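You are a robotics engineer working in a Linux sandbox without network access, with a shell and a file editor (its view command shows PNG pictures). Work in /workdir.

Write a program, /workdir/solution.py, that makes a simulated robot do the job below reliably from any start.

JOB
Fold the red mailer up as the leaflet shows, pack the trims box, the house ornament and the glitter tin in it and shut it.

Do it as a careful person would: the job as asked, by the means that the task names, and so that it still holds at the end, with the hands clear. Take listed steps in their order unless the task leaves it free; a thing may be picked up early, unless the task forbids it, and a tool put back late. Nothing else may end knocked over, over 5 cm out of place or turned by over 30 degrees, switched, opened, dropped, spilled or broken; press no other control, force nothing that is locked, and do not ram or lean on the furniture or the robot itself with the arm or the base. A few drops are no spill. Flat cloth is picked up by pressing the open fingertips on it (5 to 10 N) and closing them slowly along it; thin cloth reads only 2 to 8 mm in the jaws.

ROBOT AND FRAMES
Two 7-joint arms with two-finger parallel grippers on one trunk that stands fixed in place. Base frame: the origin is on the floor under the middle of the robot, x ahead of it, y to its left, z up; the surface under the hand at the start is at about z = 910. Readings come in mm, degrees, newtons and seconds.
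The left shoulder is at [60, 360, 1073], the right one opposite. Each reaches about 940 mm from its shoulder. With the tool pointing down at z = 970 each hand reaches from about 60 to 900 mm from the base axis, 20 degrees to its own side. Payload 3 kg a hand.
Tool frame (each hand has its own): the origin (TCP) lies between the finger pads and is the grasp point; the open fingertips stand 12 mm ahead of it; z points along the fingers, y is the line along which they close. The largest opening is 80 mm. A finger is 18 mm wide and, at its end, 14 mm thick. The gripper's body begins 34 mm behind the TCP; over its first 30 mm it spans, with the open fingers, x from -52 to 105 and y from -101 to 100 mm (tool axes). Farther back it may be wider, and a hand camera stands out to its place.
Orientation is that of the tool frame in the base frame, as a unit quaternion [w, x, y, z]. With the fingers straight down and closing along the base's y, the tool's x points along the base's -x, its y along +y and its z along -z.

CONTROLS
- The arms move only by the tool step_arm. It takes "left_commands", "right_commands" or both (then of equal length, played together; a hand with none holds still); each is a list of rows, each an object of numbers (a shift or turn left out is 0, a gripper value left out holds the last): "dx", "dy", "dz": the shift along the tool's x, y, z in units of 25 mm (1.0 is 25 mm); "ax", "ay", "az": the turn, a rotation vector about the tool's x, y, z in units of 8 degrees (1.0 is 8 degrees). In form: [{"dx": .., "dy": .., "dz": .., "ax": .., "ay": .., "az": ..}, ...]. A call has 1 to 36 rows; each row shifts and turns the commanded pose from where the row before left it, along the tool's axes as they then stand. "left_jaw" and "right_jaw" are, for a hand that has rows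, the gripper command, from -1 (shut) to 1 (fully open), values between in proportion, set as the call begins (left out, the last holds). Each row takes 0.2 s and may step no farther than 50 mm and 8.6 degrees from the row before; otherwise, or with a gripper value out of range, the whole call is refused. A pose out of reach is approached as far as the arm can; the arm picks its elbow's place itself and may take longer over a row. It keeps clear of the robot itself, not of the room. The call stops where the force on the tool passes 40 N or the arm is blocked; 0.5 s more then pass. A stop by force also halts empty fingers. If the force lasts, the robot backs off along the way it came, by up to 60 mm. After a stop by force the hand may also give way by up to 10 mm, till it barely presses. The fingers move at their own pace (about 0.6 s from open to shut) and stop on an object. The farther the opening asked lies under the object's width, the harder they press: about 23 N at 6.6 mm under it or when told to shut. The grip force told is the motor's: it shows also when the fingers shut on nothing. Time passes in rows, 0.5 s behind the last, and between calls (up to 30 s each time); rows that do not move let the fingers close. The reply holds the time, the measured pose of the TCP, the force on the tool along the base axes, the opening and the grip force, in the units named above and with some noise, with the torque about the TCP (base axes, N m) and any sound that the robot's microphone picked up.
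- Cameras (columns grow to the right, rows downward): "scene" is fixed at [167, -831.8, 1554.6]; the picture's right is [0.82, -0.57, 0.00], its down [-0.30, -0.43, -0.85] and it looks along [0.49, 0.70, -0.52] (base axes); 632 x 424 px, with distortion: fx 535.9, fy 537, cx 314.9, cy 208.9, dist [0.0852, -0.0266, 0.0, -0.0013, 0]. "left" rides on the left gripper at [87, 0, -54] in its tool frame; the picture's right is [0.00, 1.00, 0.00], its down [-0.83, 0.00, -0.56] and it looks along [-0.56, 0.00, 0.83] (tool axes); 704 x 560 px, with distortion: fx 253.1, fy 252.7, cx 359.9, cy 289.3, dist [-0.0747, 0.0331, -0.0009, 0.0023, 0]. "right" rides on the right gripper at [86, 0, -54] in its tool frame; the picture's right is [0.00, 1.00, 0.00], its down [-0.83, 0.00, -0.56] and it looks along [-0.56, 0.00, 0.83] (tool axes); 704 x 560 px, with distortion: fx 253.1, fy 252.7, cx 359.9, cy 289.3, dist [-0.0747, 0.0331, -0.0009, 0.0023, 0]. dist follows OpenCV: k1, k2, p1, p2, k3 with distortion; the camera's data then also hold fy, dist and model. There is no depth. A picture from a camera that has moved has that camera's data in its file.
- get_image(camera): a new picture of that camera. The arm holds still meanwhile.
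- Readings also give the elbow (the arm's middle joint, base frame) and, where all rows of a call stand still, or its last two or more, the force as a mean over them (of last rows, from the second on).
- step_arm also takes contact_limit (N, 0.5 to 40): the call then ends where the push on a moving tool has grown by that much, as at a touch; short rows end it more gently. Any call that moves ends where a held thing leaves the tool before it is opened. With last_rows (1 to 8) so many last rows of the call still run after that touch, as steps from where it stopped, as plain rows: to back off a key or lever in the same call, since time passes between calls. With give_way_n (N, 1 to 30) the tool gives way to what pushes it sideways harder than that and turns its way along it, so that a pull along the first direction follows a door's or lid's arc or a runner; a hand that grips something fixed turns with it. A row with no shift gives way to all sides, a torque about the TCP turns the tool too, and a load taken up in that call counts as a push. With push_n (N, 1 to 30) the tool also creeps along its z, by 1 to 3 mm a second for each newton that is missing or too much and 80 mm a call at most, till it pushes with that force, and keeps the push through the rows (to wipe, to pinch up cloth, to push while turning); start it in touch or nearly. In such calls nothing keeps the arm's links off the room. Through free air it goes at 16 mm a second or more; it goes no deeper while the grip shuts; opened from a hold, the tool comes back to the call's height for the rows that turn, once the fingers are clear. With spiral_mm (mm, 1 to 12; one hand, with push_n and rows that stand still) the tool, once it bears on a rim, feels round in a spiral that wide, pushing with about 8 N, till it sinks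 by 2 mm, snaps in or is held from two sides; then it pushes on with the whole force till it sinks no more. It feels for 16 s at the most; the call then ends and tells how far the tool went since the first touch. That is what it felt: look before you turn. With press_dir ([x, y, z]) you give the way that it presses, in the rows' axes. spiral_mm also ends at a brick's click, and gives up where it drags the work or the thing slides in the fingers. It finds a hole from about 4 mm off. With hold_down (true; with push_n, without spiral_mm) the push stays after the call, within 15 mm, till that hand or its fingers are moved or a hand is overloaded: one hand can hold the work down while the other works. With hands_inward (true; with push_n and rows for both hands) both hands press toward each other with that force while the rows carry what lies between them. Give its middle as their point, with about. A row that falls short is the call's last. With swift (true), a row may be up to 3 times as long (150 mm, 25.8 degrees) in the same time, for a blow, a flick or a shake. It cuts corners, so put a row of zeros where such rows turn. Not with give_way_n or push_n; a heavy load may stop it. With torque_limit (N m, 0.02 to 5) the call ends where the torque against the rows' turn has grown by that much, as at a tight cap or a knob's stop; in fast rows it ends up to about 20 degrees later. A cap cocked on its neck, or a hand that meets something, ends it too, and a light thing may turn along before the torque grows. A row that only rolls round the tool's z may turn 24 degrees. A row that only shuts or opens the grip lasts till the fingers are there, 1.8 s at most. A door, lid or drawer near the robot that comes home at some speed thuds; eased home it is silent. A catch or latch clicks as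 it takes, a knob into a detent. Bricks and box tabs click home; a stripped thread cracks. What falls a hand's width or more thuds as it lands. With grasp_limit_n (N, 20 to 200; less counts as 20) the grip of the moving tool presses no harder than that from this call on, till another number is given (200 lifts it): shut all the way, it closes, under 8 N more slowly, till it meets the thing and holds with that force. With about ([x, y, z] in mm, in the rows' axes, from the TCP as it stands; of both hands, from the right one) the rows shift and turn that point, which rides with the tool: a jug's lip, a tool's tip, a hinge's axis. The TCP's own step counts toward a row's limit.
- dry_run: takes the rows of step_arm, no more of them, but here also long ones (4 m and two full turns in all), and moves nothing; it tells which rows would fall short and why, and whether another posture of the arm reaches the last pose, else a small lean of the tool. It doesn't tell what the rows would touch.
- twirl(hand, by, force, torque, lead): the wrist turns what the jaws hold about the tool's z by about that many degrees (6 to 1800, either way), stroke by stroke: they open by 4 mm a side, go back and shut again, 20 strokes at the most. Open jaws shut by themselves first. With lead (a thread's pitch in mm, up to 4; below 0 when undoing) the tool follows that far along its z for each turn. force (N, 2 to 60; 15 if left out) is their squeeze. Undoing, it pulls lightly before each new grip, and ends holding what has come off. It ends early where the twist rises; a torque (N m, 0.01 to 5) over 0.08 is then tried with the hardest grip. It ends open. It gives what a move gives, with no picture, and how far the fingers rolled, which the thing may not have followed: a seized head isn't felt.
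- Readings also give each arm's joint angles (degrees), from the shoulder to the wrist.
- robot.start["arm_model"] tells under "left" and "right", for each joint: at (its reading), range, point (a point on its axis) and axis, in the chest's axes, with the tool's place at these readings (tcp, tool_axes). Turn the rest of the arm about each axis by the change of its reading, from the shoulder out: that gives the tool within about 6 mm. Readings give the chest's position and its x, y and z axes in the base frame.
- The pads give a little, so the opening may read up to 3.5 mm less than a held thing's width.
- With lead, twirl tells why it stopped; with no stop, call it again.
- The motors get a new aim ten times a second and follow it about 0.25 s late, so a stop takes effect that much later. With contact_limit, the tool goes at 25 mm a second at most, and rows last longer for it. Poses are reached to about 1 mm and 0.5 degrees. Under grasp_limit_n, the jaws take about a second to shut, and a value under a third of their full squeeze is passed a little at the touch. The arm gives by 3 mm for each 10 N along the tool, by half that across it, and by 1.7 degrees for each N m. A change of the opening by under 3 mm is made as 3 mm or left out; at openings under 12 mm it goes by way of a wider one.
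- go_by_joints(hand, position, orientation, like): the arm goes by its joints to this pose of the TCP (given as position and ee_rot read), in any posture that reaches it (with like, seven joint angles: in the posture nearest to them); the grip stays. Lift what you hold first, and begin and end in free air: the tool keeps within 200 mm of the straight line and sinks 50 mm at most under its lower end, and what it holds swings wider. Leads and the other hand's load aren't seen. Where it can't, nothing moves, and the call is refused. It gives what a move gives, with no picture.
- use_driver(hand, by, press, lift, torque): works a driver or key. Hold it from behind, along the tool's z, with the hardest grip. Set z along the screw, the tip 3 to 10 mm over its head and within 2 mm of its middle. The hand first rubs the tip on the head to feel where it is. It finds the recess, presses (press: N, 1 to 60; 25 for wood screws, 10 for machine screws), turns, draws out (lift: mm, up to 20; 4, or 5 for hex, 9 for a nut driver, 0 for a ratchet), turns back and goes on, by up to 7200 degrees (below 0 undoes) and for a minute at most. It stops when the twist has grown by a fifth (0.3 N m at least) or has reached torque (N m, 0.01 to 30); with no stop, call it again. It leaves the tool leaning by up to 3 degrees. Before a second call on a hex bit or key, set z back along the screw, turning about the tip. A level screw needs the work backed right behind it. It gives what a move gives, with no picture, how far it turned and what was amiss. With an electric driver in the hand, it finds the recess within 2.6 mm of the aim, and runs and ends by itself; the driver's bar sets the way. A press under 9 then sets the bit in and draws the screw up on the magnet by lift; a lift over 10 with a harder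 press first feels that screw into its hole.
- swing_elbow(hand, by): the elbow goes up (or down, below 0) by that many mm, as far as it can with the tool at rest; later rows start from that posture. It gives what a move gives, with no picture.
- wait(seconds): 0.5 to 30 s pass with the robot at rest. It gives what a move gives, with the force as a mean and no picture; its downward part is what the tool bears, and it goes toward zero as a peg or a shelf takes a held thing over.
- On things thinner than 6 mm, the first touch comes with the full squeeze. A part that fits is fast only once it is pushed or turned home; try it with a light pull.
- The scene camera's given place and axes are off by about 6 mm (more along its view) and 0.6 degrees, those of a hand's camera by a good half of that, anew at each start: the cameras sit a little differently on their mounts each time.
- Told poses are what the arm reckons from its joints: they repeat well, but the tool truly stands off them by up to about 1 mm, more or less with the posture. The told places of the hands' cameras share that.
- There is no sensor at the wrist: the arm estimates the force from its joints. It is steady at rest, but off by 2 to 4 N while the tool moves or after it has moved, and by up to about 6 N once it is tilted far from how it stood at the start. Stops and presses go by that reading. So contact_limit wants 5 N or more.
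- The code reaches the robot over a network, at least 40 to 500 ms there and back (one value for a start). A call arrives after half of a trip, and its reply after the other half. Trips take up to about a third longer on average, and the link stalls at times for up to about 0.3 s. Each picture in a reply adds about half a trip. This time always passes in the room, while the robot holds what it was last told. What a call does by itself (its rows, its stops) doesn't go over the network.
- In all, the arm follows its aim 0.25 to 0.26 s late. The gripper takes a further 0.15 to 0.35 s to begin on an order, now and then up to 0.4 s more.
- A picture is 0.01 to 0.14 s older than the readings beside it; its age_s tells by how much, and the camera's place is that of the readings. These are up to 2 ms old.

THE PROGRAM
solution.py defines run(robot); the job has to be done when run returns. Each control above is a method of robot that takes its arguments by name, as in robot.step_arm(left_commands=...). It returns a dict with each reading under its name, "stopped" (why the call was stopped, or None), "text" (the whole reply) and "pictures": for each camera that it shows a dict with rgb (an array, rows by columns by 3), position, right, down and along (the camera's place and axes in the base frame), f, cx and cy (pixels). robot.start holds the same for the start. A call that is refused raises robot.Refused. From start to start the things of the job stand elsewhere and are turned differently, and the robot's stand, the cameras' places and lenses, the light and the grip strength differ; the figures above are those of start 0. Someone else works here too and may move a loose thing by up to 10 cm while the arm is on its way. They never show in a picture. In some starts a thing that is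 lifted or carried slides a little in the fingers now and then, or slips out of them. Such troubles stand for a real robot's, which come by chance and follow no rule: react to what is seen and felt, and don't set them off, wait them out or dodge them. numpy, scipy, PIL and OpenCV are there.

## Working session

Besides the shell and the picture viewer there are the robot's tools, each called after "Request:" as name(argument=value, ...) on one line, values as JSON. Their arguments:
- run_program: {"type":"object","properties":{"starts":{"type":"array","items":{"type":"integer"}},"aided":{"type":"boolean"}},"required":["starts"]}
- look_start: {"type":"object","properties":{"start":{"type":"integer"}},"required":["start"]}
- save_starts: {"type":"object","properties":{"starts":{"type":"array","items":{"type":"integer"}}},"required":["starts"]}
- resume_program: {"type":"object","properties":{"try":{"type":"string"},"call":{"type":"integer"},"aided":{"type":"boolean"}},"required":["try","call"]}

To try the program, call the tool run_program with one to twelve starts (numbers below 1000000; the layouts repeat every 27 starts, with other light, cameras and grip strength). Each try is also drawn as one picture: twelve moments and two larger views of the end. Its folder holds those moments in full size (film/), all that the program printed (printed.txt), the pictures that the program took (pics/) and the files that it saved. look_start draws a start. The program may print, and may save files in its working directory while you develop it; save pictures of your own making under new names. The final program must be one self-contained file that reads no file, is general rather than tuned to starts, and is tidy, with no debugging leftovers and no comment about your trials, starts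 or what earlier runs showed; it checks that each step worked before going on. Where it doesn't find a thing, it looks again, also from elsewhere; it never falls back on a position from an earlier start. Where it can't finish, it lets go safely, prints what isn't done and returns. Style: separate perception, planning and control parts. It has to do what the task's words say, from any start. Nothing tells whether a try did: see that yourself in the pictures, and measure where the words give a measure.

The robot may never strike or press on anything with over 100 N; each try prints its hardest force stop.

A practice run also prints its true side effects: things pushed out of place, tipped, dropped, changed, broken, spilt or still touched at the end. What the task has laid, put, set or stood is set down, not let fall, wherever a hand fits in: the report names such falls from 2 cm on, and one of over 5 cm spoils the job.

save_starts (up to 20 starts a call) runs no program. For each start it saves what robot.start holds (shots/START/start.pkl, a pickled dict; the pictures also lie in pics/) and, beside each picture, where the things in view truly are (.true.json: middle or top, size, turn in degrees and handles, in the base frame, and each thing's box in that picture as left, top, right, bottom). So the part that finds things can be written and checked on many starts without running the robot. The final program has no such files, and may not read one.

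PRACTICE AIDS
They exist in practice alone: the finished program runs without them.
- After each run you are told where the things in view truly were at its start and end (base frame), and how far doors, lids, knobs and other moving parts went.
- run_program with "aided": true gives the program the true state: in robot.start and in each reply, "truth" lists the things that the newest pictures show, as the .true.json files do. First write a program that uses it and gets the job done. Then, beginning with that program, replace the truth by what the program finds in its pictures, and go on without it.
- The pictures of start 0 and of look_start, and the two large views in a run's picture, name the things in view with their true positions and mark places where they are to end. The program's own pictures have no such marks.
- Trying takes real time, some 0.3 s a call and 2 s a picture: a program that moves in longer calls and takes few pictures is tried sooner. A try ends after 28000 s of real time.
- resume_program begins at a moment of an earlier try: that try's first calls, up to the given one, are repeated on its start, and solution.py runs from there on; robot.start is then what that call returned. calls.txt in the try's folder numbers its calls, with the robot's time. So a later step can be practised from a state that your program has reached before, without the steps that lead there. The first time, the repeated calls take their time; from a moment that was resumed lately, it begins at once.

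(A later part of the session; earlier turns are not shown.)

Request:
run_program(starts=[1,4,5,6,8,9,15,22], aided=true)

```text
start 1: the program ran to its end; ended at 1078 s after 635 calls; force stops 0; side effects: none; picture: runs/098_start1/film.png
truly, at the start (base frame, mm): red mailer middle [615.0, 42.0, 911.0], turned -70.0 degrees; trims box middle [830.0, -233.0, 919.0], turned 9.0 degrees; red mailer inside top [619.0, 43.0, 913.0], turned -70.0 degrees; house ornament middle [814.0, -134.0, 919.0], turned -63.0 degrees; glitter tin middle [602.0, -238.0, 919.0], turned 59.0 degrees; red mailer left outer wall middle [569.0, 166.0, 911.0], turned to -0.0 degrees (shut 90.0, open 0.0); red mailer left wall top middle [556.0, 201.0, 911.0], turned to 0.0 degrees (shut 90.0, open 0.0); red mailer left front ear middle [493.0, 123.0, 911.0], turned to -0.0 degrees (shut 90.0, open 0.0); red mailer left inner wall middle [544.0, 236.0, 911.0], turned to 0.0 degrees (shut 90.0, open 0.0); red mailer left back ear middle [655.0, 183.0, 911.0], turned to 0.0 degrees (shut 90.0, open 0.0); red mailer front wall middle [533.0, 11.0, 911.0], turned to -0.0 degrees (shut 90.0, open 0.0); window wall middle [492.0, -440.0, 949.0], turned -135.0 degrees; red mailer back wall middle [698.0, 72.0, 911.0], turned to -0.0 degrees (shut 90.0, open 0.0); dishwasher tablet middle [670.0, 310.0, 917.0], turned -66.0 degrees; snowy tree middle [615.0, -407.0, 957.0], turned -90.0 degrees; window wall middle [522.0, -470.0, 949.0], turned -135.0 degrees
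truly, at the end (base frame, mm): red mailer left wall top middle [577.0, 151.0, 980.0], turned to 89.0 degrees (shut 90.0, open 0.0); red mailer right wall top middle [577.0, -40.0, 980.0], turned to 88.8 degrees (shut 90.0, open 0.0); red mailer left front ear middle [547.0, 151.0, 944.0], turned to 89.5 degrees (shut 90.0, open 0.0); red mailer left lid wing middle [579.0, 142.0, 952.0], turned to 91.9 degrees (shut 90.0, open 0.0); red mailer right lid wing middle [578.0, -30.0, 952.0], turned to 92.6 degrees (shut 90.0, open 0.0); red mailer left outer wall middle [577.0, 154.0, 946.0], turned to 89.6 degrees (shut 90.0, open 0.0); red mailer right outer wall middle [577.0, -43.0, 946.0], turned to 89.6 degrees (shut 90.0, open 0.0); red mailer left inner wall middle [577.0, 147.0, 946.0], turned to 90.4 degrees (shut 90.0, open 0.0); red mailer right inner wall middle [577.0, -36.0, 946.0], turned to 90.6 degrees (shut 90.0, open 0.0); red mailer lid middle [577.0, 56.0, 977.0], turned to 91.1 degrees (shut 90.0, open 0.0); red mailer front wall middle [522.0, 56.0, 945.0], turned to 89.3 degrees (shut 90.0, open 0.0); red mailer tuck flap middle [525.0, 56.0, 945.0], turned to 88.5 degrees (shut 90.0, open 0.0); dishwasher tablet middle [670.0, 310.0, 917.0], turned -66.0 degrees; dishwasher tablet middle [685.0, 370.0, 917.0], turned -78.0 degrees; dishwasher program dial middle [503.0, 265.0, 797.0], turned to 0.0 degrees (shut 0.0, open 240.0); dishwasher start button middle [512.0, -18.0, 791.0], slid to -0.0 (shut 0.0, open 2.0)
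truly, parts that move: red mailer left outer wall turns from 90 (shut) to 0 (open) degrees: -0 at the start, -0 to 90.4 on the way, 89.6 at the end; red mailer left wall top turns from 90 (shut) to 0 (open) degrees: 0 at the start, 0 to 99.4 on the way, 89 at the end; red mailer left front ear turns from 90 (shut) to 0 (open) degrees: -0 at the start, -27.9 to 126.7 on the way, 89.5 at the end; red mailer left inner wall turns from 90 (shut) to 0 (open) degrees: 0 at the start, 0 to 110.1 on the way, 90.4 at the end; red mailer left back ear turns from 90 (shut) to 0 (open) degrees: 0 at the start, -26.8 to 132.9 on the way, 89.5 at the end; red mailer front wall turns from 90 (shut) to 0 (open) degrees: -0 at the start, -0 to 147.1 on the way, 89.3 at the end; red mailer back wall turns from 90 (shut) to 0 (open) degrees: -0 at the start, -0.1 to 148.2 on the way, 91.1 at the end; red mailer right outer wall turns from 90 (shut) to 0 (open) degrees: -0 at the start, -2.1 to 90.3 on the way, 89.6 at the end

start 4: the program ran to its end; ended at 1039 s after 664 calls; force stops 0; side effects: none; picture: runs/098_start4/film.png
truly, at the start (base frame, mm): red mailer middle [636.0, 121.0, 911.0], turned -96.0 degrees; trims box middle [799.0, -124.0, 919.0], turned -98.0 degrees; red mailer inside top [640.0, 120.0, 913.0], turned -96.0 degrees; house ornament middle [598.0, -211.0, 919.0], turned -33.0 degrees; glitter tin middle [725.0, -208.0, 919.0], turned -158.0 degrees; window wall middle [492.0, -340.0, 949.0], turned -135.0 degrees; red door gable middle [552.0, -400.0, 975.0], turned -135.0 degrees; window wall middle [522.0, -370.0, 949.0], turned -135.0 degrees; red mailer left front ear middle [562.0, 248.0, 911.0], turned to -0.0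 degrees (shut 90.0, open 0.0); blue window gable middle [581.0, -429.0, 975.0], turned -135.0 degrees; red mailer left outer wall middle [650.0, 252.0, 911.0], turned to -0.0 degrees (shut 90.0, open 0.0); red mailer left wall top middle [654.0, 290.0, 911.0], turned to 0.0 degrees (shut 90.0, open 0.0); snowy tree middle [615.0, -307.0, 957.0], turned -90.0 degrees; red mailer left inner wall middle [658.0, 326.0, 911.0], turned to 0.0 degrees (shut 90.0, open 0.0); red mailer front wall middle [548.0, 130.0, 911.0], turned to 0.0 degrees (shut 90.0, open 0.0); wall holder middle [537.0, -385.0, 919.0], turned -135.0 degrees
truly, at the end (base frame, mm): red mailer right wall top middle [571.0, 3.0, 980.0], turned to 89.8 degrees (shut 90.0, open 0.0); red mailer left wall top middle [571.0, 194.0, 980.0], turned to 89.6 degrees (shut 90.0, open 0.0); red mailer left front ear middle [541.0, 193.0, 944.0], turned to 89.5 degrees (shut 90.0, open 0.0); red mailer right lid wing middle [572.0, 12.0, 953.0], turned to 91.6 degrees (shut 90.0, open 0.0); red mailer left lid wing middle [572.0, 185.0, 953.0], turned to 91.2 degrees (shut 90.0, open 0.0); red mailer right outer wall middle [571.0, 0.0, 946.0], turned to 89.6 degrees (shut 90.0, open 0.0); red mailer left outer wall middle [571.0, 197.0, 946.0], turned to 89.6 degrees (shut 90.0, open 0.0); red mailer right inner wall middle [571.0, 7.0, 946.0], turned to 89.6 degrees (shut 90.0, open 0.0); red mailer left inner wall middle [571.0, 190.0, 946.0], turned to 89.8 degrees (shut 90.0, open 0.0); red mailer lid middle [571.0, 98.0, 978.0], turned to 90.7 degrees (shut 90.0, open 0.0); red mailer front wall middle [516.0, 98.0, 945.0], turned to 89.2 degrees (shut 90.0, open 0.0); red mailer tuck flap middle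 [519.0, 98.0, 946.0], turned to 88.9 degrees (shut 90.0, open 0.0); red mailer back wall middle [624.0, 98.0, 946.0], turned to 91.1 degrees (shut 90.0, open 0.0); window wall middle [492.0, -340.0, 949.0], turned -135.0 degrees; dishwasher tablet middle [670.0, 410.0, 917.0], turned -66.0 degrees; snowy tree middle [615.0, -307.0, 957.0], turned -90.0 degrees
truly, parts that move: red mailer left front ear turns from 90 (shut) to 0 (open) degrees: -0 at the start, -27.7 to 124.6 on the way, 89.5 at the end; red mailer left outer wall turns from 90 (shut) to 0 (open) degrees: -0 at the start, -0 to 90.3 on the way, 89.6 at the end; red mailer left wall top turns from 90 (shut) to 0 (open) degrees: 0 at the start, 0 to 99 on the way, 89.6 at the end; red mailer left inner wall turns from 90 (shut) to 0 (open) degrees: 0 at the start, 0 to 109.3 on the way, 89.8 at the end; red mailer front wall turns from 90 (shut) to 0 (open) degrees: 0 at the start, 0 to 146.9 on the way, 89.2 at the end; red mailer right wall top turns from 90 (shut) to 0 (open) degrees: 0 at the start, -0.4 to 98.7 on the way, 89.8 at the end; red mailer right outer wall turns from 90 (shut) to 0 (open) degrees: -0 at the start, -1.6 to 90.4 on the way, 89.6 at the end; red mailer right inner wall turns from 90 (shut) to 0 (open) degrees: 0 at the start, 0 to 110.2 on the way, 89.6 at the end

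start 5: the program ran to its end; ended at 1110 s after 690 calls; force stops 0; side effects: none; picture: runs/098_start5/film.png
truly, at the start (base frame, mm): red mailer middle [684.0, 62.0, 911.0], turned 21.0 degrees; trims box middle [745.0, -137.0, 919.0], turned 99.0 degrees; red mailer inside top [683.0, 66.0, 913.0], turned 21.0 degrees; house ornament middle [531.0, -139.0, 919.0], turned -147.0 degrees; glitter tin middle [637.0, -220.0, 919.0], turned 6.0 degrees; window wall middle [442.0, -340.0, 949.0], turned -135.0 degrees; snowy tree middle [565.0, -307.0, 957.0], turned -90.0 degrees; window wall middle [472.0, -370.0, 949.0], turned -135.0 degrees; red door gable middle [502.0, -400.0, 975.0], turned -135.0 degrees; red mailer left lid wing middle [517.0, 185.0, 911.0], turned to 0.0 degrees (shut 90.0, open 0.0); red mailer left back ear middle [542.0, 101.0, 911.0], turned to 0.0 degrees (shut 90.0, open 0.0); red mailer lid middle [622.0, 225.0, 911.0], turned to -0.0 degrees (shut 90.0, open 0.0); blue window gable middle [531.0, -430.0, 975.0], turned -135.0 degrees; red mailer back wall middle [653.0, 145.0, 911.0], turned to -0.0 degrees (shut 90.0, open 0.0); wall holder middle [487.0, -385.0, 919.0], turned -135.0 degrees; snowy tree middle [618.0, -360.0, 957.0], turned -90.0 degrees
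truly, at the end (base frame, mm): red mailer right wall top middle [565.0, 5.0, 980.0], turned to 88.7 degrees (shut 90.0, open 0.0); red mailer left wall top middle [561.0, 196.0, 980.0], turned to 88.3 degrees (shut 90.0, open 0.0); red mailer right front ear middle [534.0, 5.0, 944.0], turned to 89.5 degrees (shut 90.0, open 0.0); red mailer right lid wing middle [566.0, 14.0, 952.0], turned to 91.4 degrees (shut 90.0, open 0.0); red mailer left lid wing middle [563.0, 187.0, 952.0], turned to 91.6 degrees (shut 90.0, open 0.0); red mailer right outer wall middle [565.0, 2.0, 946.0], turned to 89.6 degrees (shut 90.0, open 0.0); red mailer left outer wall middle [561.0, 199.0, 946.0], turned to 89.6 degrees (shut 90.0, open 0.0); red mailer right inner wall middle [564.0, 9.0, 946.0], turned to 90.7 degrees (shut 90.0, open 0.0); red mailer left inner wall middle [561.0, 192.0, 946.0], turned to 91.1 degrees (shut 90.0, open 0.0); red mailer lid middle [563.0, 101.0, 977.0], turned to 91.4 degrees (shut 90.0, open 0.0); red mailer front wall middle [508.0, 100.0, 945.0], turned to 89.3 degrees (shut 90.0, open 0.0); dishwasher tablet middle [620.0, 410.0, 917.0], turned -66.0 degrees; window wall middle [442.0, -340.0, 949.0], turned -135.0 degrees; snowy tree middle [565.0, -307.0, 957.0], turned -90.0 degrees; dishwasher tablet middle [635.0, 470.0, 917.0], turned -78.0 degrees; dishwasher program dial middle [453.0, 365.0, 797.0], turned to 0.0 degrees (shut 0.0, open 240.0)
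truly, parts that move: red mailer left lid wing turns from 90 (shut) to 0 (open) degrees: 0 at the start, -0.3 to 171.9 on the way, 91.6 at the end; red mailer left back ear turns from 90 (shut) to 0 (open) degrees: 0 at the start, -25.7 to 134.1 on the way, 89.5 at the end; red mailer lid turns from 90 (shut) to 0 (open) degrees: -0 at the start, -6.8 to 91.4 on the way, 91.4 at the end; red mailer back wall turns from 90 (shut) to 0 (open) degrees: -0 at the start, -0.1 to 147.9 on the way, 91.1 at the end; red mailer left front ear turns from 90 (shut) to 0 (open) degrees: -0 at the start, -29.2 to 125.9 on the way, 89.5 at the end; red mailer tuck flap turns from 90 (shut) to 0 (open) degrees: -0 at the start, -0 to 107.7 on the way, 88.2 at the end; red mailer left outer wall turns from 90 (shut) to 0 (open) degrees: -0 at the start, -0 to 90.3 on the way, 89.6 at the end; red mailer front wall turns from 90 (shut) to 0 (open) degrees: 0 at the start, 0 to 147.8 on the way, 89.3 at the end

start 6: the program ran to its end; ended at 1158 s after 745 calls; force stops 0; side effects: none; picture: runs/098_start6/film.png
truly, at the start (base frame, mm): red mailer middle [607.0, 73.0, 911.0], turned 34.0 degrees; trims box middle [734.0, -160.0, 919.0], turned -176.0 degrees; red mailer inside top [605.0, 76.0, 913.0], turned 34.0 degrees; house ornament middle [606.0, -186.0, 919.0], turned 161.0 degrees; glitter tin middle [870.0, -53.0, 919.0], turned 12.0 degrees; snowy tree middle [565.0, -307.0, 957.0], turned -90.0 degrees; red door gable middle [502.0, -400.0, 975.0], turned -135.0 degrees; snowy tree middle [618.0, -360.0, 957.0], turned -90.0 degrees; window wall middle [472.0, -370.0, 949.0], turned -135.0 degrees; window wall middle [442.0, -340.0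, 949.0], turned -135.0 degrees; blue window gable middle [531.0, -430.0, 975.0], turned -135.0 degrees; wall holder middle [487.0, -385.0, 919.0], turned -135.0 degrees; red mailer left front ear middle [556.0, -65.0, 911.0], turned to -0.0 degrees (shut 90.0, open 0.0); red mailer right back ear middle [658.0, 211.0, 911.0], turned to 0.0 degrees (shut 90.0, open 0.0); red mailer right lid wing middle [603.0, 280.0, 911.0], turned to 0.0 degrees (shut 90.0, open 0.0); red mailer back wall middle [558.0, 146.0, 911.0], turned to -0.0 degrees (shut 90.0, open 0.0)
truly, at the end (base frame, mm): red mailer right wall top middle [565.0, 6.0, 980.0], turned to 89.9 degrees (shut 90.0, open 0.0); red mailer left wall top middle [560.0, 196.0, 980.0], turned to 89.4 degrees (shut 90.0, open 0.0); red mailer right front ear middle [535.0, 5.0, 944.0], turned to 89.5 degrees (shut 90.0, open 0.0); red mailer left front ear middle [530.0, 195.0, 944.0], turned to 89.5 degrees (shut 90.0, open 0.0); red mailer right lid wing middle [566.0, 14.0, 952.0], turned to 90.6 degrees (shut 90.0, open 0.0); red mailer right outer wall middle [565.0, 2.0, 946.0], turned to 89.6 degrees (shut 90.0, open 0.0); red mailer left lid wing middle [562.0, 187.0, 952.0], turned to 91.4 degrees (shut 90.0, open 0.0); red mailer left outer wall middle [560.0, 199.0, 946.0], turned to 89.6 degrees (shut 90.0, open 0.0); red mailer right inner wall middle [565.0, 9.0, 946.0], turned to 89.5 degrees (shut 90.0, open 0.0); red mailer left inner wall middle [560.0, 192.0, 946.0], turned to 90.0 degrees (shut 90.0, open 0.0); red mailer lid middle [563.0, 101.0, 977.0], turned to 91.3 degrees (shut 90.0, open 0.0); red mailer front wall middle [508.0, 99.0, 945.0], turned to 89.3 degrees (shut 90.0, open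 0.0); dishwasher tablet middle [620.0, 410.0, 917.0], turned -66.0 degrees; window wall middle [442.0, -340.0, 949.0], turned -135.0 degrees; snowy tree middle [565.0, -307.0, 957.0], turned -90.0 degrees; window wall middle [472.0, -370.0, 949.0], turned -135.0 degrees
truly, parts that move: red mailer left front ear turns from 90 (shut) to 0 (open) degrees: -0 at the start, -28.5 to 126.8 on the way, 89.5 at the end; red mailer right back ear turns from 90 (shut) to 0 (open) degrees: 0 at the start, -25.8 to 133.2 on the way, 89.5 at the end; red mailer right lid wing turns from 90 (shut) to 0 (open) degrees: 0 at the start, -1 to 170.7 on the way, 90.6 at the end; red mailer back wall turns from 90 (shut) to 0 (open) degrees: -0 at the start, -0 to 147.9 on the way, 91.1 at the end; red mailer left outer wall turns from 90 (shut) to 0 (open) degrees: -0 at the start, -0 to 90.4 on the way, 89.6 at the end; red mailer lid turns from 90 (shut) to 0 (open) degrees: -0 at the start, -7.1 to 91.3 on the way, 91.3 at the end; red mailer front wall turns from 90 (shut) to 0 (open) degrees: 0 at the start, 0 to 147.6 on the way, 89.3 at the end; red mailer left wall top turns from 90 (shut) to 0 (open) degrees: -0 at the start, -0 to 99.2 on the way, 89.4 at the end
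Trying to lay the blank out: the thing left the fingers.
Trying to fold the left ears in: stopped in row 2 (left hand): the arm was blocked (arm near the other arm).
Trying to pack the glitter tin: there is no room to take the glitter tin.

start 8: the program ran to its end; ended at 987 s after 694 calls; force stops 0; side effects: none; picture: runs/098_start8/film.png
truly, at the start (base frame, mm): red mailer middle [592.0, 110.0, 911.0], turned -81.0 degrees; trims box middle [813.0, -120.0, 919.0], turned -32.0 degrees; red mailer inside top [596.0, 110.0, 913.0], turned -81.0 degrees; house ornament middle [565.0, -229.0, 919.0], turned 170.0 degrees; glitter tin middle [659.0, -187.0, 919.0], turned 65.0 degrees; red door gable middle [552.0, -400.0, 975.0], turned -135.0 degrees; blue window gable middle [581.0, -430.0, 975.0], turned -135.0 degrees; window wall middle [522.0, -370.0, 949.0], turned -135.0 degrees; red mailer left front ear middle [487.0, 213.0, 911.0], turned to -0.0 degrees (shut 90.0, open 0.0); red mailer left outer wall middle [570.0, 240.0, 911.0], turned to -0.0 degrees (shut 90.0, open 0.0); red mailer left wall top middle [564.0, 277.0, 911.0], turned to 0.0 degrees (shut 90.0, open 0.0); window wall middle [492.0, -340.0, 949.0], turned -135.0 degrees; snowy tree middle [615.0, -307.0, 957.0], turned -90.0 degrees; red mailer left inner wall middle [558.0, 314.0, 911.0], turned to 0.0 degrees (shut 90.0, open 0.0); snowy tree middle [668.0, -360.0, 957.0], turned -90.0 degrees; wall holder middle [537.0, -385.0, 919.0], turned -135.0 degrees
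truly, at the end (base frame, mm): red mailer right wall top middle [582.0, 1.0, 980.0], turned to 89.3 degrees (shut 90.0, open 0.0); red mailer left wall top middle [582.0, 192.0, 980.0], turned to 88.6 degrees (shut 90.0, open 0.0); red mailer right front ear middle [552.0, 1.0, 944.0], turned to 89.5 degrees (shut 90.0, open 0.0); red mailer left front ear middle [551.0, 192.0, 944.0], turned to 89.5 degrees (shut 90.0, open 0.0); red mailer right lid wing middle [583.0, 10.0, 952.0], turned to 90.3 degrees (shut 90.0, open 0.0); red mailer right outer wall middle [582.0, -2.0, 946.0], turned to 89.6 degrees (shut 90.0, open 0.0); red mailer left lid wing middle [583.0, 183.0, 952.0], turned to 90.6 degrees (shut 90.0, open 0.0); red mailer right inner wall middle [582.0, 5.0, 946.0], turned to 90.1 degrees (shut 90.0, open 0.0); red mailer left outer wall middle [582.0, 195.0, 946.0], turned to 89.6 degrees (shut 90.0, open 0.0); red mailer left inner wall middle [582.0, 188.0, 946.0], turned to 90.8 degrees (shut 90.0, open 0.0); red mailer lid middle [582.0, 97.0, 978.0], turned to 91.0 degrees (shut 90.0, open 0.0); red mailer front wall middle [527.0, 96.0, 945.0], turned to 89.2 degrees (shut 90.0, open 0.0); dishwasher tablet middle [670.0, 410.0, 917.0], turned -66.0 degrees; window wall middle [492.0, -340.0, 949.0], turned -135.0 degrees; snowy tree middle [615.0, -307.0, 957.0], turned -90.0 degrees; dishwasher program dial middle [503.0, 365.0, 797.0], turned to 0.0 degrees (shut 0.0, open 240.0)
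truly, parts that move: red mailer left front ear turns from 90 (shut) to 0 (open) degrees: -0 at the start, -30 to 122.7 on the way, 89.5 at the end; red mailer left outer wall turns from 90 (shut) to 0 (open) degrees: -0 at the start, -0 to 90.4 on the way, 89.6 at the end; red mailer left wall top turns from 90 (shut) to 0 (open) degrees: 0 at the start, 0 to 99.4 on the way, 88.6 at the end; red mailer left inner wall turns from 90 (shut) to 0 (open) degrees: 0 at the start, -0.1 to 109.9 on the way, 90.8 at the end; red mailer right outer wall turns from 90 (shut) to 0 (open) degrees: -0 at the start, -2.2 to 90.4 on the way, 89.6 at the end; red mailer right wall top turns from 90 (shut) to 0 (open) degrees: 0 at the start, -0.5 to 98.4 on the way, 89.3 at the end; red mailer left back ear turns from 90 (shut) to 0 (open) degrees: 0 at the start, -29.4 to 134 on the way, 89.5 at the end; red mailer right inner wall turns from 90 (shut) to 0 (open) degrees: 0 at the start, 0 to 110.9 on the way, 90.1 at the end

start 9: the program ran to its end; ended at 1290 s after 697 calls; force stops 0; side effects: none; picture: runs/098_start9/film.png
truly, at the start (base frame, mm): red mailer middle [557.0, 134.0, 911.0], turned -87.0 degrees; trims box middle [806.0, -61.0, 919.0], turned -106.0 degrees; red mailer inside top [561.0, 134.0, 913.0], turned -87.0 degrees; house ornament middle [693.0, -179.0, 919.0], turned 176.0 degrees; glitter tin middle [803.0, -163.0, 919.0], turned -135.0 degrees; red door gable middle [502.0, -350.0, 975.0], turned -135.0 degrees; window wall middle [442.0, -290.0, 949.0], turned -135.0 degrees; window wall middle [472.0, -320.0, 949.0], turned -135.0 degrees; red mailer left back ear middle [636.0, 258.0, 911.0], turned to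 0.0 degrees (shut 90.0, open 0.0); blue window gable middle [531.0, -379.0, 975.0], turned -135.0 degrees; red mailer left outer wall middle [549.0, 266.0, 911.0], turned to -0.0 degrees (shut 90.0, open 0.0); red mailer left wall top middle [547.0, 304.0, 911.0], turned to 0.0 degrees (shut 90.0, open 0.0); snowy tree middle [565.0, -257.0, 957.0], turned -90.0 degrees; red mailer left inner wall middle [544.0, 340.0, 911.0], turned to 0.0 degrees (shut 90.0, open 0.0); red mailer left lid wing middle [724.0, 256.0, 911.0], turned to 0.0 degrees (shut 90.0, open 0.0); wall holder middle [487.0, -335.0, 919.0], turned -135.0 degrees
truly, at the end (base frame, mm): red mailer right wall top middle [564.0, 2.0, 980.0], turned to 88.9 degrees (shut 90.0, open 0.0); red mailer left wall top middle [561.0, 193.0, 980.0], turned to 90.1 degrees (shut 90.0, open 0.0); red mailer right front ear middle [534.0, 2.0, 944.0], turned to 89.5 degrees (shut 90.0, open 0.0); red mailer right lid wing middle [565.0, 12.0, 953.0], turned to 93.5 degrees (shut 90.0, open 0.0); red mailer left lid wing middle [563.0, 183.0, 953.0], turned to 92.9 degrees (shut 90.0, open 0.0); red mailer right outer wall middle [564.0, -1.0, 946.0], turned to 89.6 degrees (shut 90.0, open 0.0); red mailer left outer wall middle [561.0, 196.0, 946.0], turned to 89.6 degrees (shut 90.0, open 0.0); red mailer right inner wall middle [564.0, 6.0, 946.0], turned to 90.5 degrees (shut 90.0, open 0.0); red mailer left inner wall middle [561.0, 189.0, 946.0], turned to 89.3 degrees (shut 90.0, open 0.0); red mailer lid middle [563.0, 98.0, 978.0], turned to 90.9 degrees (shut 90.0, open 0.0); red mailer front wall middle [508.0, 97.0, 945.0], turned to 89.3 degrees (shut 90.0, open 0.0); red mailer tuck flap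 middle [511.0, 97.0, 945.0], turned to 88.7 degrees (shut 90.0, open 0.0); window wall middle [442.0, -290.0, 949.0], turned -135.0 degrees; snowy tree middle [565.0, -257.0, 957.0], turned -90.0 degrees; window wall middle [472.0, -320.0, 949.0], turned -135.0 degrees; red door gable middle [502.0, -350.0, 975.0], turned -135.0 degrees
truly, parts that move: red mailer left back ear turns from 90 (shut) to 0 (open) degrees: 0 at the start, -26.9 to 134.4 on the way, 89.5 at the end; red mailer left outer wall turns from 90 (shut) to 0 (open) degrees: -0 at the start, -0.1 to 90.3 on the way, 89.6 at the end; red mailer left wall top turns from 90 (shut) to 0 (open) degrees: 0 at the start, 0 to 98.8 on the way, 90.1 at the end; red mailer left inner wall turns from 90 (shut) to 0 (open) degrees: 0 at the start, 0 to 107.6 on the way, 89.3 at the end; red mailer left lid wing turns from 90 (shut) to 0 (open) degrees: 0 at the start, -0.7 to 172 on the way, 92.9 at the end; red mailer right outer wall turns from 90 (shut) to 0 (open) degrees: -0 at the start, -2.7 to 90.4 on the way, 89.6 at the end; red mailer right wall top turns from 90 (shut) to 0 (open) degrees: 0 at the start, -0.5 to 99.2 on the way, 88.9 at the end; red mailer right back ear turns from 90 (shut) to 0 (open) degrees: 0 at the start, -26.9 to 136.1 on the way, 89.5 at the end

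start 15: the program ran to its end; ended at 1145 s after 782 calls; force stops 0; side effects: none; picture: runs/098_start15/film.png
truly, at the start (base frame, mm): red mailer middle [728.0, 101.0, 911.0], turned 65.0 degrees; trims box middle [853.0, -226.0, 919.0], turned -95.0 degrees; red mailer inside top [724.0, 103.0, 913.0], turned 65.0 degrees; house ornament middle [662.0, -224.0, 919.0], turned 85.0 degrees; glitter tin middle [771.0, -134.0, 919.0], turned 156.0 degrees; red door gable middle [602.0, -400.0, 975.0], turned -135.0 degrees; window wall middle [572.0, -370.0, 949.0], turned -135.0 degrees; window wall middle [542.0, -340.0, 949.0], turned -135.0 degrees; blue window gable middle [631.0, -429.0, 975.0], turned -135.0 degrees; wall holder middle [587.0, -385.0, 919.0], turned -135.0 degrees; snowy tree middle [665.0, -307.0, 957.0], turned -90.0 degrees; snowy tree middle [718.0, -360.0, 957.0], turned -90.0 degrees; red mailer lid middle [570.0, 175.0, 911.0], turned to -0.0 degrees (shut 90.0, open 0.0); church base middle [438.0, -533.0, 951.0], turned -135.0 degrees; red mailer tuck flap middle [495.0, 210.0, 911.0], turned to -0.0 degrees (shut 90.0, open 0.0); red mailer left lid wing middle [523.0, 74.0, 911.0], turned to 0.0 degrees (shut 90.0, open 0.0)
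truly, at the end (base frame, mm): red mailer middle [624.0, 92.0, 911.0], turned -90.0 degrees; house ornament middle [626.0, 27.0, 922.0], turned -90.0 degrees; red mailer left wall top middle [624.0, 188.0, 981.0], turned to 73.8 degrees (shut 90.0, open 0.0); red mailer right wall top middle [623.0, -3.0, 980.0], turned to 89.3 degrees (shut 90.0, open 0.0); red mailer right lid wing middle [620.0, 5.0, 965.0], turned to 89.1 degrees (shut 90.0, open 0.0); red mailer left lid wing middle [621.0, 172.0, 966.0], turned to 106.4 degrees (shut 90.0, open 0.0); red mailer right front ear middle [592.0, -3.0, 945.0], turned to 89.5 degrees (shut 90.0, open 0.0); red mailer left front ear middle [593.0, 187.0, 945.0], turned to 89.4 degrees (shut 90.0, open 0.0); red mailer tuck flap middle [573.0, 92.0, 969.0], turned to 99.2 degrees (shut 90.0, open 0.0); red mailer lid middle [625.0, 92.0, 990.0], turned to 77.6 degrees (shut 90.0, open 0.0); red mailer left inner wall middle [624.0, 173.0, 950.0], turned to 85.3 degrees (shut 90.0, open 0.0); red mailer right outer wall middle [623.0, -6.0, 946.0], turned to 89.6 degrees (shut 90.0, open 0.0); red mailer left outer wall middle [624.0, 191.0, 946.0], turned to 89.1 degrees (shut 90.0, open 0.0); red mailer front wall middle [568.0, 92.0, 945.0], turned to 87.6 degrees (shut 90.0, open 0.0); red mailer back wall middle [677.0, 92.0, 946.0], turned to 91.1 degrees (shut 90.0, open 0.0); window wall middle [542.0, -340.0, 949.0], turned -135.0 degrees
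truly, parts that move: red mailer lid turns from 90 (shut) to 0 (open) degrees: -0 at the start, -5.9 to 78.3 on the way, 77.6 at the end; red mailer tuck flap turns from 90 (shut) to 0 (open) degrees: -0 at the start, -0 to 113 on the way, 99.2 at the end; red mailer left lid wing turns from 90 (shut) to 0 (open) degrees: 0 at the start, 0 to 168.4 on the way, 106.4 at the end; red mailer right lid wing turns from 90 (shut) to 0 (open) degrees: 0 at the start, -0.7 to 167.8 on the way, 89.1 at the end; red mailer left wall top turns from 90 (shut) to 0 (open) degrees: 0 at the start, 0 to 99.5 on the way, 73.8 at the end; red mailer left outer wall turns from 90 (shut) to 0 (open) degrees: -0 at the start, -1.7 to 90.4 on the way, 89.1 at the end; red mailer left inner wall turns from 90 (shut) to 0 (open) degrees: 0 at the start, -0.1 to 109.6 on the way, 85.3 at the end; red mailer left back ear turns from 90 (shut) to 0 (open) degrees: 0 at the start, -24.7 to 133.5 on the way, 89.5 at the end

start 22: the program ran to its end; ended at 937 s after 628 calls; force stops 0; side effects: none; picture: runs/098_start22/film.png
truly, at the start (base frame, mm): red mailer middle [647.0, -16.0, 911.0], turned 2.0 degrees; trims box middle [730.0, -216.0, 919.0], turned 93.0 degrees; red mailer inside top [647.0, -12.0, 913.0], turned 2.0 degrees; house ornament middle [531.0, -289.0, 919.0], turned -9.0 degrees; glitter tin middle [609.0, -327.0, 919.0], turned -101.0 degrees; window wall middle [442.0, -440.0, 949.0], turned -135.0 degrees; red mailer left back ear middle [525.0, 67.0, 911.0], turned to 0.0 degrees (shut 90.0, open 0.0); red mailer back wall middle [644.0, 72.0, 911.0], turned to -0.0 degrees (shut 90.0, open 0.0); red mailer left outer wall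 middle [515.0, -20.0, 911.0], turned to -0.0 degrees (shut 90.0, open 0.0); window wall middle [472.0, -470.0, 949.0], turned -135.0 degrees; red mailer left lid wing middle [529.0, 155.0, 911.0], turned to 0.0 degrees (shut 90.0, open 0.0); red mailer left wall top middle [477.0, -21.0, 911.0], turned to -0.0 degrees (shut 90.0, open 0.0); red mailer lid middle [641.0, 159.0, 911.0], turned to -0.0 degrees (shut 90.0, open 0.0); red door gable middle [502.0, -500.0, 975.0], turned -135.0 degrees; snowy tree middle [565.0, -407.0, 957.0], turned -90.0 degrees; red mailer left inner wall middle [441.0, -22.0, 911.0], turned to -0.0 degrees (shut 90.0, open 0.0)
truly, at the end (base frame, mm): red mailer left wall top middle [565.0, 154.0, 979.0], turned to 92.1 degrees (shut 90.0, open 0.0); red mailer right wall top middle [565.0, -36.0, 980.0], turned to 88.0 degrees (shut 90.0, open 0.0); red mailer left front ear middle [535.0, 154.0, 944.0], turned to 89.5 degrees (shut 90.0, open 0.0); red mailer right front ear middle [535.0, -36.0, 944.0], turned to 89.5 degrees (shut 90.0, open 0.0); red mailer left lid wing middle [567.0, 146.0, 953.0], turned to 90.6 degrees (shut 90.0, open 0.0); red mailer right lid wing middle [567.0, -28.0, 952.0], turned to 90.9 degrees (shut 90.0, open 0.0); red mailer left outer wall middle [565.0, 157.0, 946.0], turned to 89.6 degrees (shut 90.0, open 0.0); red mailer right outer wall middle [565.0, -40.0, 946.0], turned to 89.6 degrees (shut 90.0, open 0.0); red mailer right inner wall middle [565.0, -33.0, 946.0], turned to 91.4 degrees (shut 90.0, open 0.0); red mailer left inner wall middle [565.0, 150.0, 946.0], turned to 87.3 degrees (shut 90.0, open 0.0); red mailer lid middle [565.0, 59.0, 978.0], turned to 91.0 degrees (shut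 90.0, open 0.0); red mailer front wall middle [511.0, 59.0, 945.0], turned to 89.3 degrees (shut 90.0, open 0.0); red mailer tuck flap middle [514.0, 59.0, 945.0], turned to 88.6 degrees (shut 90.0, open 0.0); dishwasher tablet middle [622.0, 311.0, 917.0], turned -62.0 degrees; red mailer back wall middle [618.0, 59.0, 946.0], turned to 91.0 degrees (shut 90.0, open 0.0); dishwasher tablet middle [635.0, 370.0, 917.0], turned -78.0 degrees
truly, parts that move: red mailer left back ear turns from 90 (shut) to 0 (open) degrees: 0 at the start, -25.5 to 135.4 on the way, 89.5 at the end; red mailer back wall turns from 90 (shut) to 0 (open) degrees: -0 at the start, -0.1 to 148 on the way, 91 at the end; red mailer left outer wall turns from 90 (shut) to 0 (open) degrees: -0 at the start, -0.2 to 90.4 on the way, 89.6 at the end; red mailer left lid wing turns from 90 (shut) to 0 (open) degrees: 0 at the start, -0.7 to 172 on the way, 90.6 at the end; red mailer left wall top turns from 90 (shut) to 0 (open) degrees: -0 at the start, -0 to 99.4 on the way, 92.1 at the end; red mailer lid turns from 90 (shut) to 0 (open) degrees: -0 at the start, -7.4 to 91.1 on the way, 91 at the end; red mailer left inner wall turns from 90 (shut) to 0 (open) degrees: -0 at the start, -0.1 to 108.3 on the way, 87.3 at the end; red mailer front wall turns from 90 (shut) to 0 (open) degrees: 0 at the start, 0 to 147.3 on the way, 89.3 at the end
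```

```bash
cd /workdir; awk '/^== 7/{f=1} /^== 8/{f=0} f' runs/098_start15/log.txt | sed -E 's/ \| \[.*//' | grep -a -A70 -m1 "lock_side" | cut -c1-150 | awk 'NR<28 || NR>50'; grep -a "heard" runs/098*/log.txt | cut -c1-110
```

```text
  .#431 t=637 roll_second_side>lock_side:2004 l p[621 248 959] F[ 1 -3  5] w50.3 lwt=99 liw=50
  .#432 t=639 roll_second_side>lock_side:2006 l p[620 236 960] F[ 1 -1  3] w38.6 liw=45 lwt=98
  .#433 t=640 roll_second_side>lock_side:2006 l p[620 242 959] F[ 0 -2  3] w28.5 liw=53 lwt=98
  .#434 t=641 roll_second_side>lock_side:2007 l p[620 248 958] F[-1 -3  6] w20.3 liw=66 lwt=96
  .#435 t=643 roll_second_side>lock_side:2009 l p[620 249 958] F[-1 -3  7] w18.7 liw=73
  .#436 t=644 roll_second_side>lock_side:2012 l p[620 250 958] F[-2  0  2] w24.2 liw=69
  .#437 t=646 roll_second_side>lock_side:2009 l p[620 250 959] F[-2  0  4] w17.2 liw=81 lwt=85
  .#438 t=648 roll_second_side>lock_side:2012 l p[620 249 958] F[-2 -1  3] w22.2 liw=73 lwt=87
  .#439 t=650 roll_second_side>lock_side:2009 l p[620 249 959] F[0 0 4] w16.4 liw=85 lwt=81
  .#440 t=651 roll_second_side>lock_side:2012 l p[620 249 958] F[ 0 -1  2] w21.8 liw=76 lwt=85
  .#441 t=653 roll_second_side>lock_side:2009 l p[620 249 958] F[1 1 3] w16.0 lwt=80
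  .#442 t=655 roll_second_side>lock_side:2012 l p[620 249 958] F[ 1 -1  3] w21.4 liw=78 lwt=83
  .#443 t=656 roll_second_side>lock_side:2009 l p[620 249 959] F[1 0 4] w15.6 lwt=78
  .#444 t=658 roll_second_side>lock_side:2012 l p[620 249 958] F[ 0 -1  3] w20.7 liw=81 lwt=81
  .#445 t=659 roll_second_side>lock_side:2009 l p[620 249 958] F[1 0 4] w14.8 liw=93 lwt=76
  .#446 t=662 roll_second_side>lock_side:2012 l p[620 249 958] F[1 0 2] w18.7 liw=83 lwt=82
  .#447 t=663 roll_second_side>lock_side:2009 l p[620 249 959] F[1 0 3] w15.2 lwt=78
  .#448 t=664 roll_second_side>lock_side:2012 l p[620 249 958] F[0 0 3] w20.3 liw=83 lwt=80
  .#449 t=666 roll_second_side>lock_side:2009 l p[620 249 959] F[-1  0  4] w14.4 liw=94 lwt=75
  .#450 t=667 roll_second_side>lock_side:2012 l p[620 249 958] F[-1  0  4] w19.9 liw=85 lwt=79
  .#451 t=670 roll_second_side>lock_side:2009 l p[620 249 958] F[0 0 3] w13.7 liw=99 lwt=72
  .#452 t=671 roll_second_side>lock_side:2012 l p[620 249 958] F[ 1 -2  2] w18.7 lwt=77
  .#453 t=673 roll_second_side>lock_side:2009 l p[620 249 959] F[ 0 -1  5] w12.9 liw=100 lwt=72
  .#454 t=674 roll_second_side>lock_side:2012 l p[620 249 957] F[ 0 -2  2] w18.3 lwt=77
  .#455 t=676 roll_second_side>lock_side:2015 l p[620 250 954] F[-1  0  6] w16.4 lwt=78
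  .#456 t=678 roll_second_side>lock_side:2016 l p[620 250 954] F[0 0 6] w10.1 liw=108 lwt=69
  .#457 t=680 roll_second_side>lock_side:2015 l p[620 250 954] F[ 0 -1  2] w14.0 liw=109 lwt=69
  .#481 t=710 lock_side>press_wall:2027 l p[621 249 951] F[-8  2 30] w9.8 liw=109 lwt=69
  .#482 t=711 lock_side>press_wall:2031 l p[620 249 951] F[-1  0  2] w9.8 liw=109 lwt=69
  .#483 t=712 roll_second_side>lock_side:2019 l p[620 249 952] F[-2  0  1] w16.0 liw=109 lwt=69
  .#484 t=713 lock_side>press_wall:2027 l p[620 249 951] F[-6  1 15] w16.0 liw=109 lwt=69
  .#485 t=714 lock_side>press_wall:2027 l p[620 250 951] F[-8  0 27] w16.0 liw=109 lwt=69
  .#486 t=716 lock_side>press_wall:2031 l p[620 250 952] F[0 0 3] w16.0 liw=109 lwt=69
  .#487 t=717 lock_side>let_go:1545 l p[620 250 952] F[-1  0  3] w30.0 liw=109 lwt=69
  .#488 t=718 lock_side>let_go:1546 l p[ 610  250 1010] F[0 0 2] w30.0 lwt=69 liw=109
  .#490 t=722 look>retire:1502 r p[ 514   -5 1144] F[-1 -1 -2] w19.9 lwt=69 liw=109
  .#492 t=726 look>retire:1502 l p[ 511  314 1144] F[-1  1  1] w30.0 lwt=69 liw=109
 #494 check_rolled>look 0.86 [632 154 -89] err [ 0.8  0.3 -0.1] lt=69+20 li=109-125
  .#496 t=732 look>retire:1502 r p[ 495   25 1190] F[-1 -1 -1] w19.9 lwt=69 liw=109
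  .#498 t=734 look>retire:1502 l p[ 491  284 1190] F[ 0 -1  1] w30.0 lwt=69 liw=109
 #501 check_rolled>look 0.86 [632 154 -89] err [ 0.9  0.3 -0. ] lt=69+24 li=109-17
runs/098_start1/log.txt:  #297 lock_side>press_wall:2027  heard: click, click
runs/098_start1/log.txt:  #391 lock_side>press_wall:2027  heard: click, click
runs/098_start15/log.txt:  #350 lock_side>press_wall:2027 stopped in row 3 (right hand): the held thing left t
runs/098_start22/log.txt:  #317 lock_side>press_wall:2027  heard: click, click
runs/098_start22/log.txt:  #385 lock_side>press_wall:2027  heard: click, click
runs/098_start4/log.txt:  #308 lock_side>press_wall:2027  heard: click, click
runs/098_start4/log.txt:  #382 roll_second_side>lock_side:2015  heard: click, click
runs/098_start5/log.txt:  #397 lock_side>press_wall:2027  heard: click, click
runs/098_start5/log.txt:  #460 lock_side>press_wall:2027  heard: click, click
runs/098_start6/log.txt:  #398 lock_side>press_wall:2027  heard: click, click
runs/098_start6/log.txt:  #465 lock_side>press_wall:2027  heard: click, click
runs/098_start8/log.txt:  #329 lock_side>press_wall:2027  heard: click, click
runs/098_start8/log.txt:  #408 lock_side>press_wall:2027  heard: click, click
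runs/098_start9/log.txt:  #281 lock_side>press_wall:2027  heard: click, click
runs/098_start9/log.txt:  #371 roll_second_side>lock_side:2016  heard: click, click
```

```bash
cd /workdir; awk '/^== 7/{f=1} /^== 8/{f=0} f' runs/098_start15/log.txt | sed -E 's/ \| \[.*//' | grep -a -A70 -m1 "lock_side" | cut -c1-150 | awk 'NR>=28 && NR<=50' | cut -c5-8,30-; echo;  awk '/^== 6/{f=1} /^== 7/{f=0} f' runs/098_start15/log.txt | sed -E 's/ \| \[.*//' | grep -a  "lock_side" | cut -c1-150 | cut -c5-8,30-; grep -a "^ #" runs/098_start15/log.txt | grep -a -E "#(3[0-9][0-9]|4[0-2][0-9])" | cut -c1-150
```

```text
458 e>lock_side:2016 l p[620 250 954] F[ 0 -1  2] w10.1 liw=109 lwt=69
459 e>lock_side:2015 l p[620 250 954] F[ 0 -1  2] w14.0 liw=109 lwt=69
460 e>lock_side:2016 l p[620 250 954] F[ 0 -1  2] w10.1 liw=109 lwt=69
461 e>lock_side:2015 l p[620 250 954] F[ 0 -1  2] w14.0 liw=109 lwt=69
462 e>lock_side:2016 l p[620 250 954] F[ 0 -1  2] w10.1 liw=109 lwt=69
463 e>lock_side:2015 l p[620 250 954] F[ 0 -1  2] w14.0 liw=109 lwt=69
464 e>lock_side:2016 l p[620 250 954] F[ 0 -1  2] w9.8 liw=109 lwt=69
465 _wall:2027 l p[621 250 951] F[-4  1 14] w10.1 liw=109 lwt=69
466 _wall:2027 l p[621 250 951] F[-6  3 26] w10.1 liw=109 lwt=69
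467 _wall:2027 l p[621 250 951] F[-7  3 30] w10.1 liw=109 lwt=69
468 _wall:2027 l p[621 250 951] F[-8  3 32] w10.1 liw=109 lwt=69
469 _wall:2027 l p[621 249 951] F[-7  3 32] w10.1 liw=109 lwt=69
470 _wall:2027 l p[621 249 951] F[-7  3 30] w10.1 liw=109 lwt=69
471 _wall:2027 l p[621 249 951] F[-7  3 30] w10.1 liw=109 lwt=69
472 _wall:2031 l p[620 250 952] F[0 0 2] w10.1 liw=109 lwt=69
473 e>lock_side:2015 l p[620 250 952] F[ 0 -1  1] w14.0 liw=109 lwt=69
474 e>lock_side:2016 l p[620 250 952] F[ 0 -1  1] w9.8 liw=109 lwt=69
475 _wall:2027 l p[620 250 951] F[-4  1 14] w9.8 liw=109 lwt=69
476 _wall:2027 l p[620 250 951] F[-8  2 26] w10.1 liw=109 lwt=69
477 _wall:2027 l p[621 250 951] F[-11   2  32] w10.1 liw=109 lwt=69
478 _wall:2027 l p[621 250 951] F[-11   3  31] w10.1 liw=109 lwt=69
479 _wall:2027 l p[621 250 951] F[-9  2 30] w9.8 liw=109 lwt=69
480 _wall:2027 l p[621 250 951] F[-8  2 30] w9.8 liw=109 lwt=69

317 >lock_side:2004 r p[630  52 958] F[0 0 1] w49.9 rwt=98 riw=52 tf=1 l=5 fw=87
318 >lock_side:2006 r p[628  63 958] F[ 0  0 -1] w38.2 riw=45 rwt=98 tf=1 fw=87 l=4
319 >lock_side:2006 r p[629  58 958] F[ 0  1 -1] w28.9 riw=54 rwt=98 tf=1 fw=87 l=5
320 >lock_side:2007 r p[629  53 957] F[0 6 1] w21.4 riw=64 rwt=97 tf=1 fw=87 l=4
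321 >lock_side:2009 r p[629  51 958] F[0 5 2] w18.3 riw=78 tf=1 l=4 fw=86
322 >lock_side:2012 r p[629  51 958] F[ 0  2 -2] w23.8 riw=81 rwt=81 tf=1 l=4 fw=86
323 >lock_side:2009 r p[629  51 959] F[ 0  0 -1] w15.2 rwt=78 tf=1 l=4 fw=86
324 >lock_side:2012 r p[629  52 958] F[ 0  2 -1] w20.7 riw=87 rwt=78 tf=1 l=4 fw=86
325 >lock_side:2009 r p[629  51 959] F[ 0 -1 -1] w13.7 riw=98 rwt=74 tf=1 l=4 fw=86
326 >lock_side:2012 r p[629  51 959] F[ 0  0 -1] w18.7 riw=99 rwt=73 tf=1 l=4 fw=86
327 >lock_side:2009 r p[629  50 959] F[ 0 -1 -1] w12.1 riw=103 rwt=71 tf=1 l=4 fw=86
328 >lock_side:2012 r p[629  50 959] F[ 1  0 -1] w17.2 riw=103 rwt=70 tf=1 l=4 fw=86
329 >lock_side:2009 r p[629  50 959] F[ 0  0 -1] w11.3 riw=105 rwt=69 tf=1 l=4 fw=86
330 >lock_side:2012 r p[629  50 959] F[ 1  0 -1] w16.4 riw=105 rwt=70 tf=1 l=4 fw=86
331 >lock_side:2009 r p[629  50 959] F[ 1  0 -1] w10.5 riw=107 rwt=69 tf=1 l=4 fw=86
332 >lock_side:2012 r p[629  52 958] F[ 0  0 -1] w15.2 riw=108 rwt=69 tf=1 l=4 fw=86
333 >lock_side:2009 r p[629  51 958] F[ 0  0 -1] w10.1 riw=109 rwt=69 tf=1 l=4 fw=86
334 >lock_side:2015 r p[630  50 952] F[1 0 0] w14.0 riw=109 rwt=69 tf=1 l=4 fw=86
335 >lock_side:2016 r p[630  51 952] F[1 2 0] w10.1 riw=109 rwt=69 tf=1 l=4 fw=86
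336 >lock_side:2015 r p[630  50 952] F[2 0 0] w14.4 riw=108 rwt=69 tf=1 l=4 fw=86
337 >lock_side:2016 r p[629  50 952] F[0 2 0] w10.1 riw=109 rwt=69 tf=1 l=4 fw=86
338 >lock_side:2015 r p[630  49 951] F[1 0 0] w14.4 riw=109 rwt=69 tf=1 l=4 fw=86
339 >lock_side:2016 r p[629  50 952] F[0 2 0] w10.1 riw=109 rwt=69 tf=1 l=4 fw=86
340 >lock_side:2015 r p[629  49 951] F[1 0 0] w14.4 riw=109 rwt=69 tf=1 l=4 fw=86
341 >lock_side:2016 r p[629  50 952] F[0 2 0] w10.1 riw=109 rwt=69 tf=1 l=4 fw=86
342 >lock_side:2015 r p[630  49 952] F[1 1 0] w14.4 riw=108 rwt=69 tf=1 l=4 fw=86
343 >lock_side:2016 r p[629  50 952] F[1 2 0] w10.5 riw=109 rwt=69 tf=1 l=4 fw=86
344 >lock_side:2015 r p[630  49 952] F[1 0 0] w14.4 riw=109 rwt=69 tf=1 l=3 fw=86
345 >lock_side:2016 r p[630  50 952] F[-1  2  1] w9.4 riw=110 rwt=69 tf=1 l=4 fw=86
346 _wall:2027 r p[630  50 951] F[-2 -1 12] w9.4 riw=110 rwt=69 tf=1 l=4 fw=86
347 _wall:2027 r p[630  50 951] F[-2 -2 23] w9.4 riw=110 rwt=69 tf=1 l=4 fw=86
348 _wall:2027 r p[630  50 951] F[-4 -2 29] w9.4 riw=110 rwt=70 tf=1 l=4 fw=86
349 _wall:2027 r p[630  50 951] F[-4 -2 30] w9.4 riw=109 rwt=70 tf=1 l=4 fw=86
350 _wall:2027 r p[631  50 949] F[0 0 1] w9.8 tf=1 l=4
50 l027 stopped in row 3 (right hand): the held thing left the tool; the commanded pose is now the measured one heard: click,
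351 _wall:2027 r p[631  50 949] F[ 0 -3 26] w9.8 tf=1 l=4
352 _wall:2031 r p[629  50 950] F[ 1  0 -3] w9.8 tf=1 l=4
353 >lock_side:2019 r p[629  50 952] F[ 1  0 -2] w15.6 tf=1 l=4
354 _wall:2027 r p[630  50 949] F[2 0 8] w15.6 tf=1 l=4
355 _wall:2027 r p[630  51 949] F[ 0 -1 17] w15.6 tf=1 l=4
356 _wall:2027 r p[630  51 949] F[-3 -2 27] w15.6 tf=1 l=4
357 _wall:2031 r p[629  50 951] F[ 2 -1 -2] w15.6 tf=1 l=4
358 o:1545 r p[629  50 951] F[ 2 -1 -2] w29.6 tf=1 l=4
359 o:1546 r p[ 620   49 1010] F[ 0 -2 -1] w29.6 tf=1 l=4
 #369 check_rolled>look 0.87 [709 160 -84] err [ 0.6  0.  -0.6] f=87-1 rfe=89+31 rt=90-23 ri=89+31 lfe=65+1
 #376 check_rolled>look 0.84 [708 160 -83] err [ 0.3 -0.2 -0.4] f=87-1 rfe=89+38 ri=89+5 lfe=65+2 lbe=67+2
 #381 check hold_front>check_place:1525 0.73 [ 2.6 -0.3  1.3]
 #394 begin>look 0.88 [622 155 -90] err [ 0.6 -0.3  0.5] lfe=65+2 lbe=67+1
 #399 check hold_front>check_place:1525 0.73 [-0.3  1.  -0.5]
```

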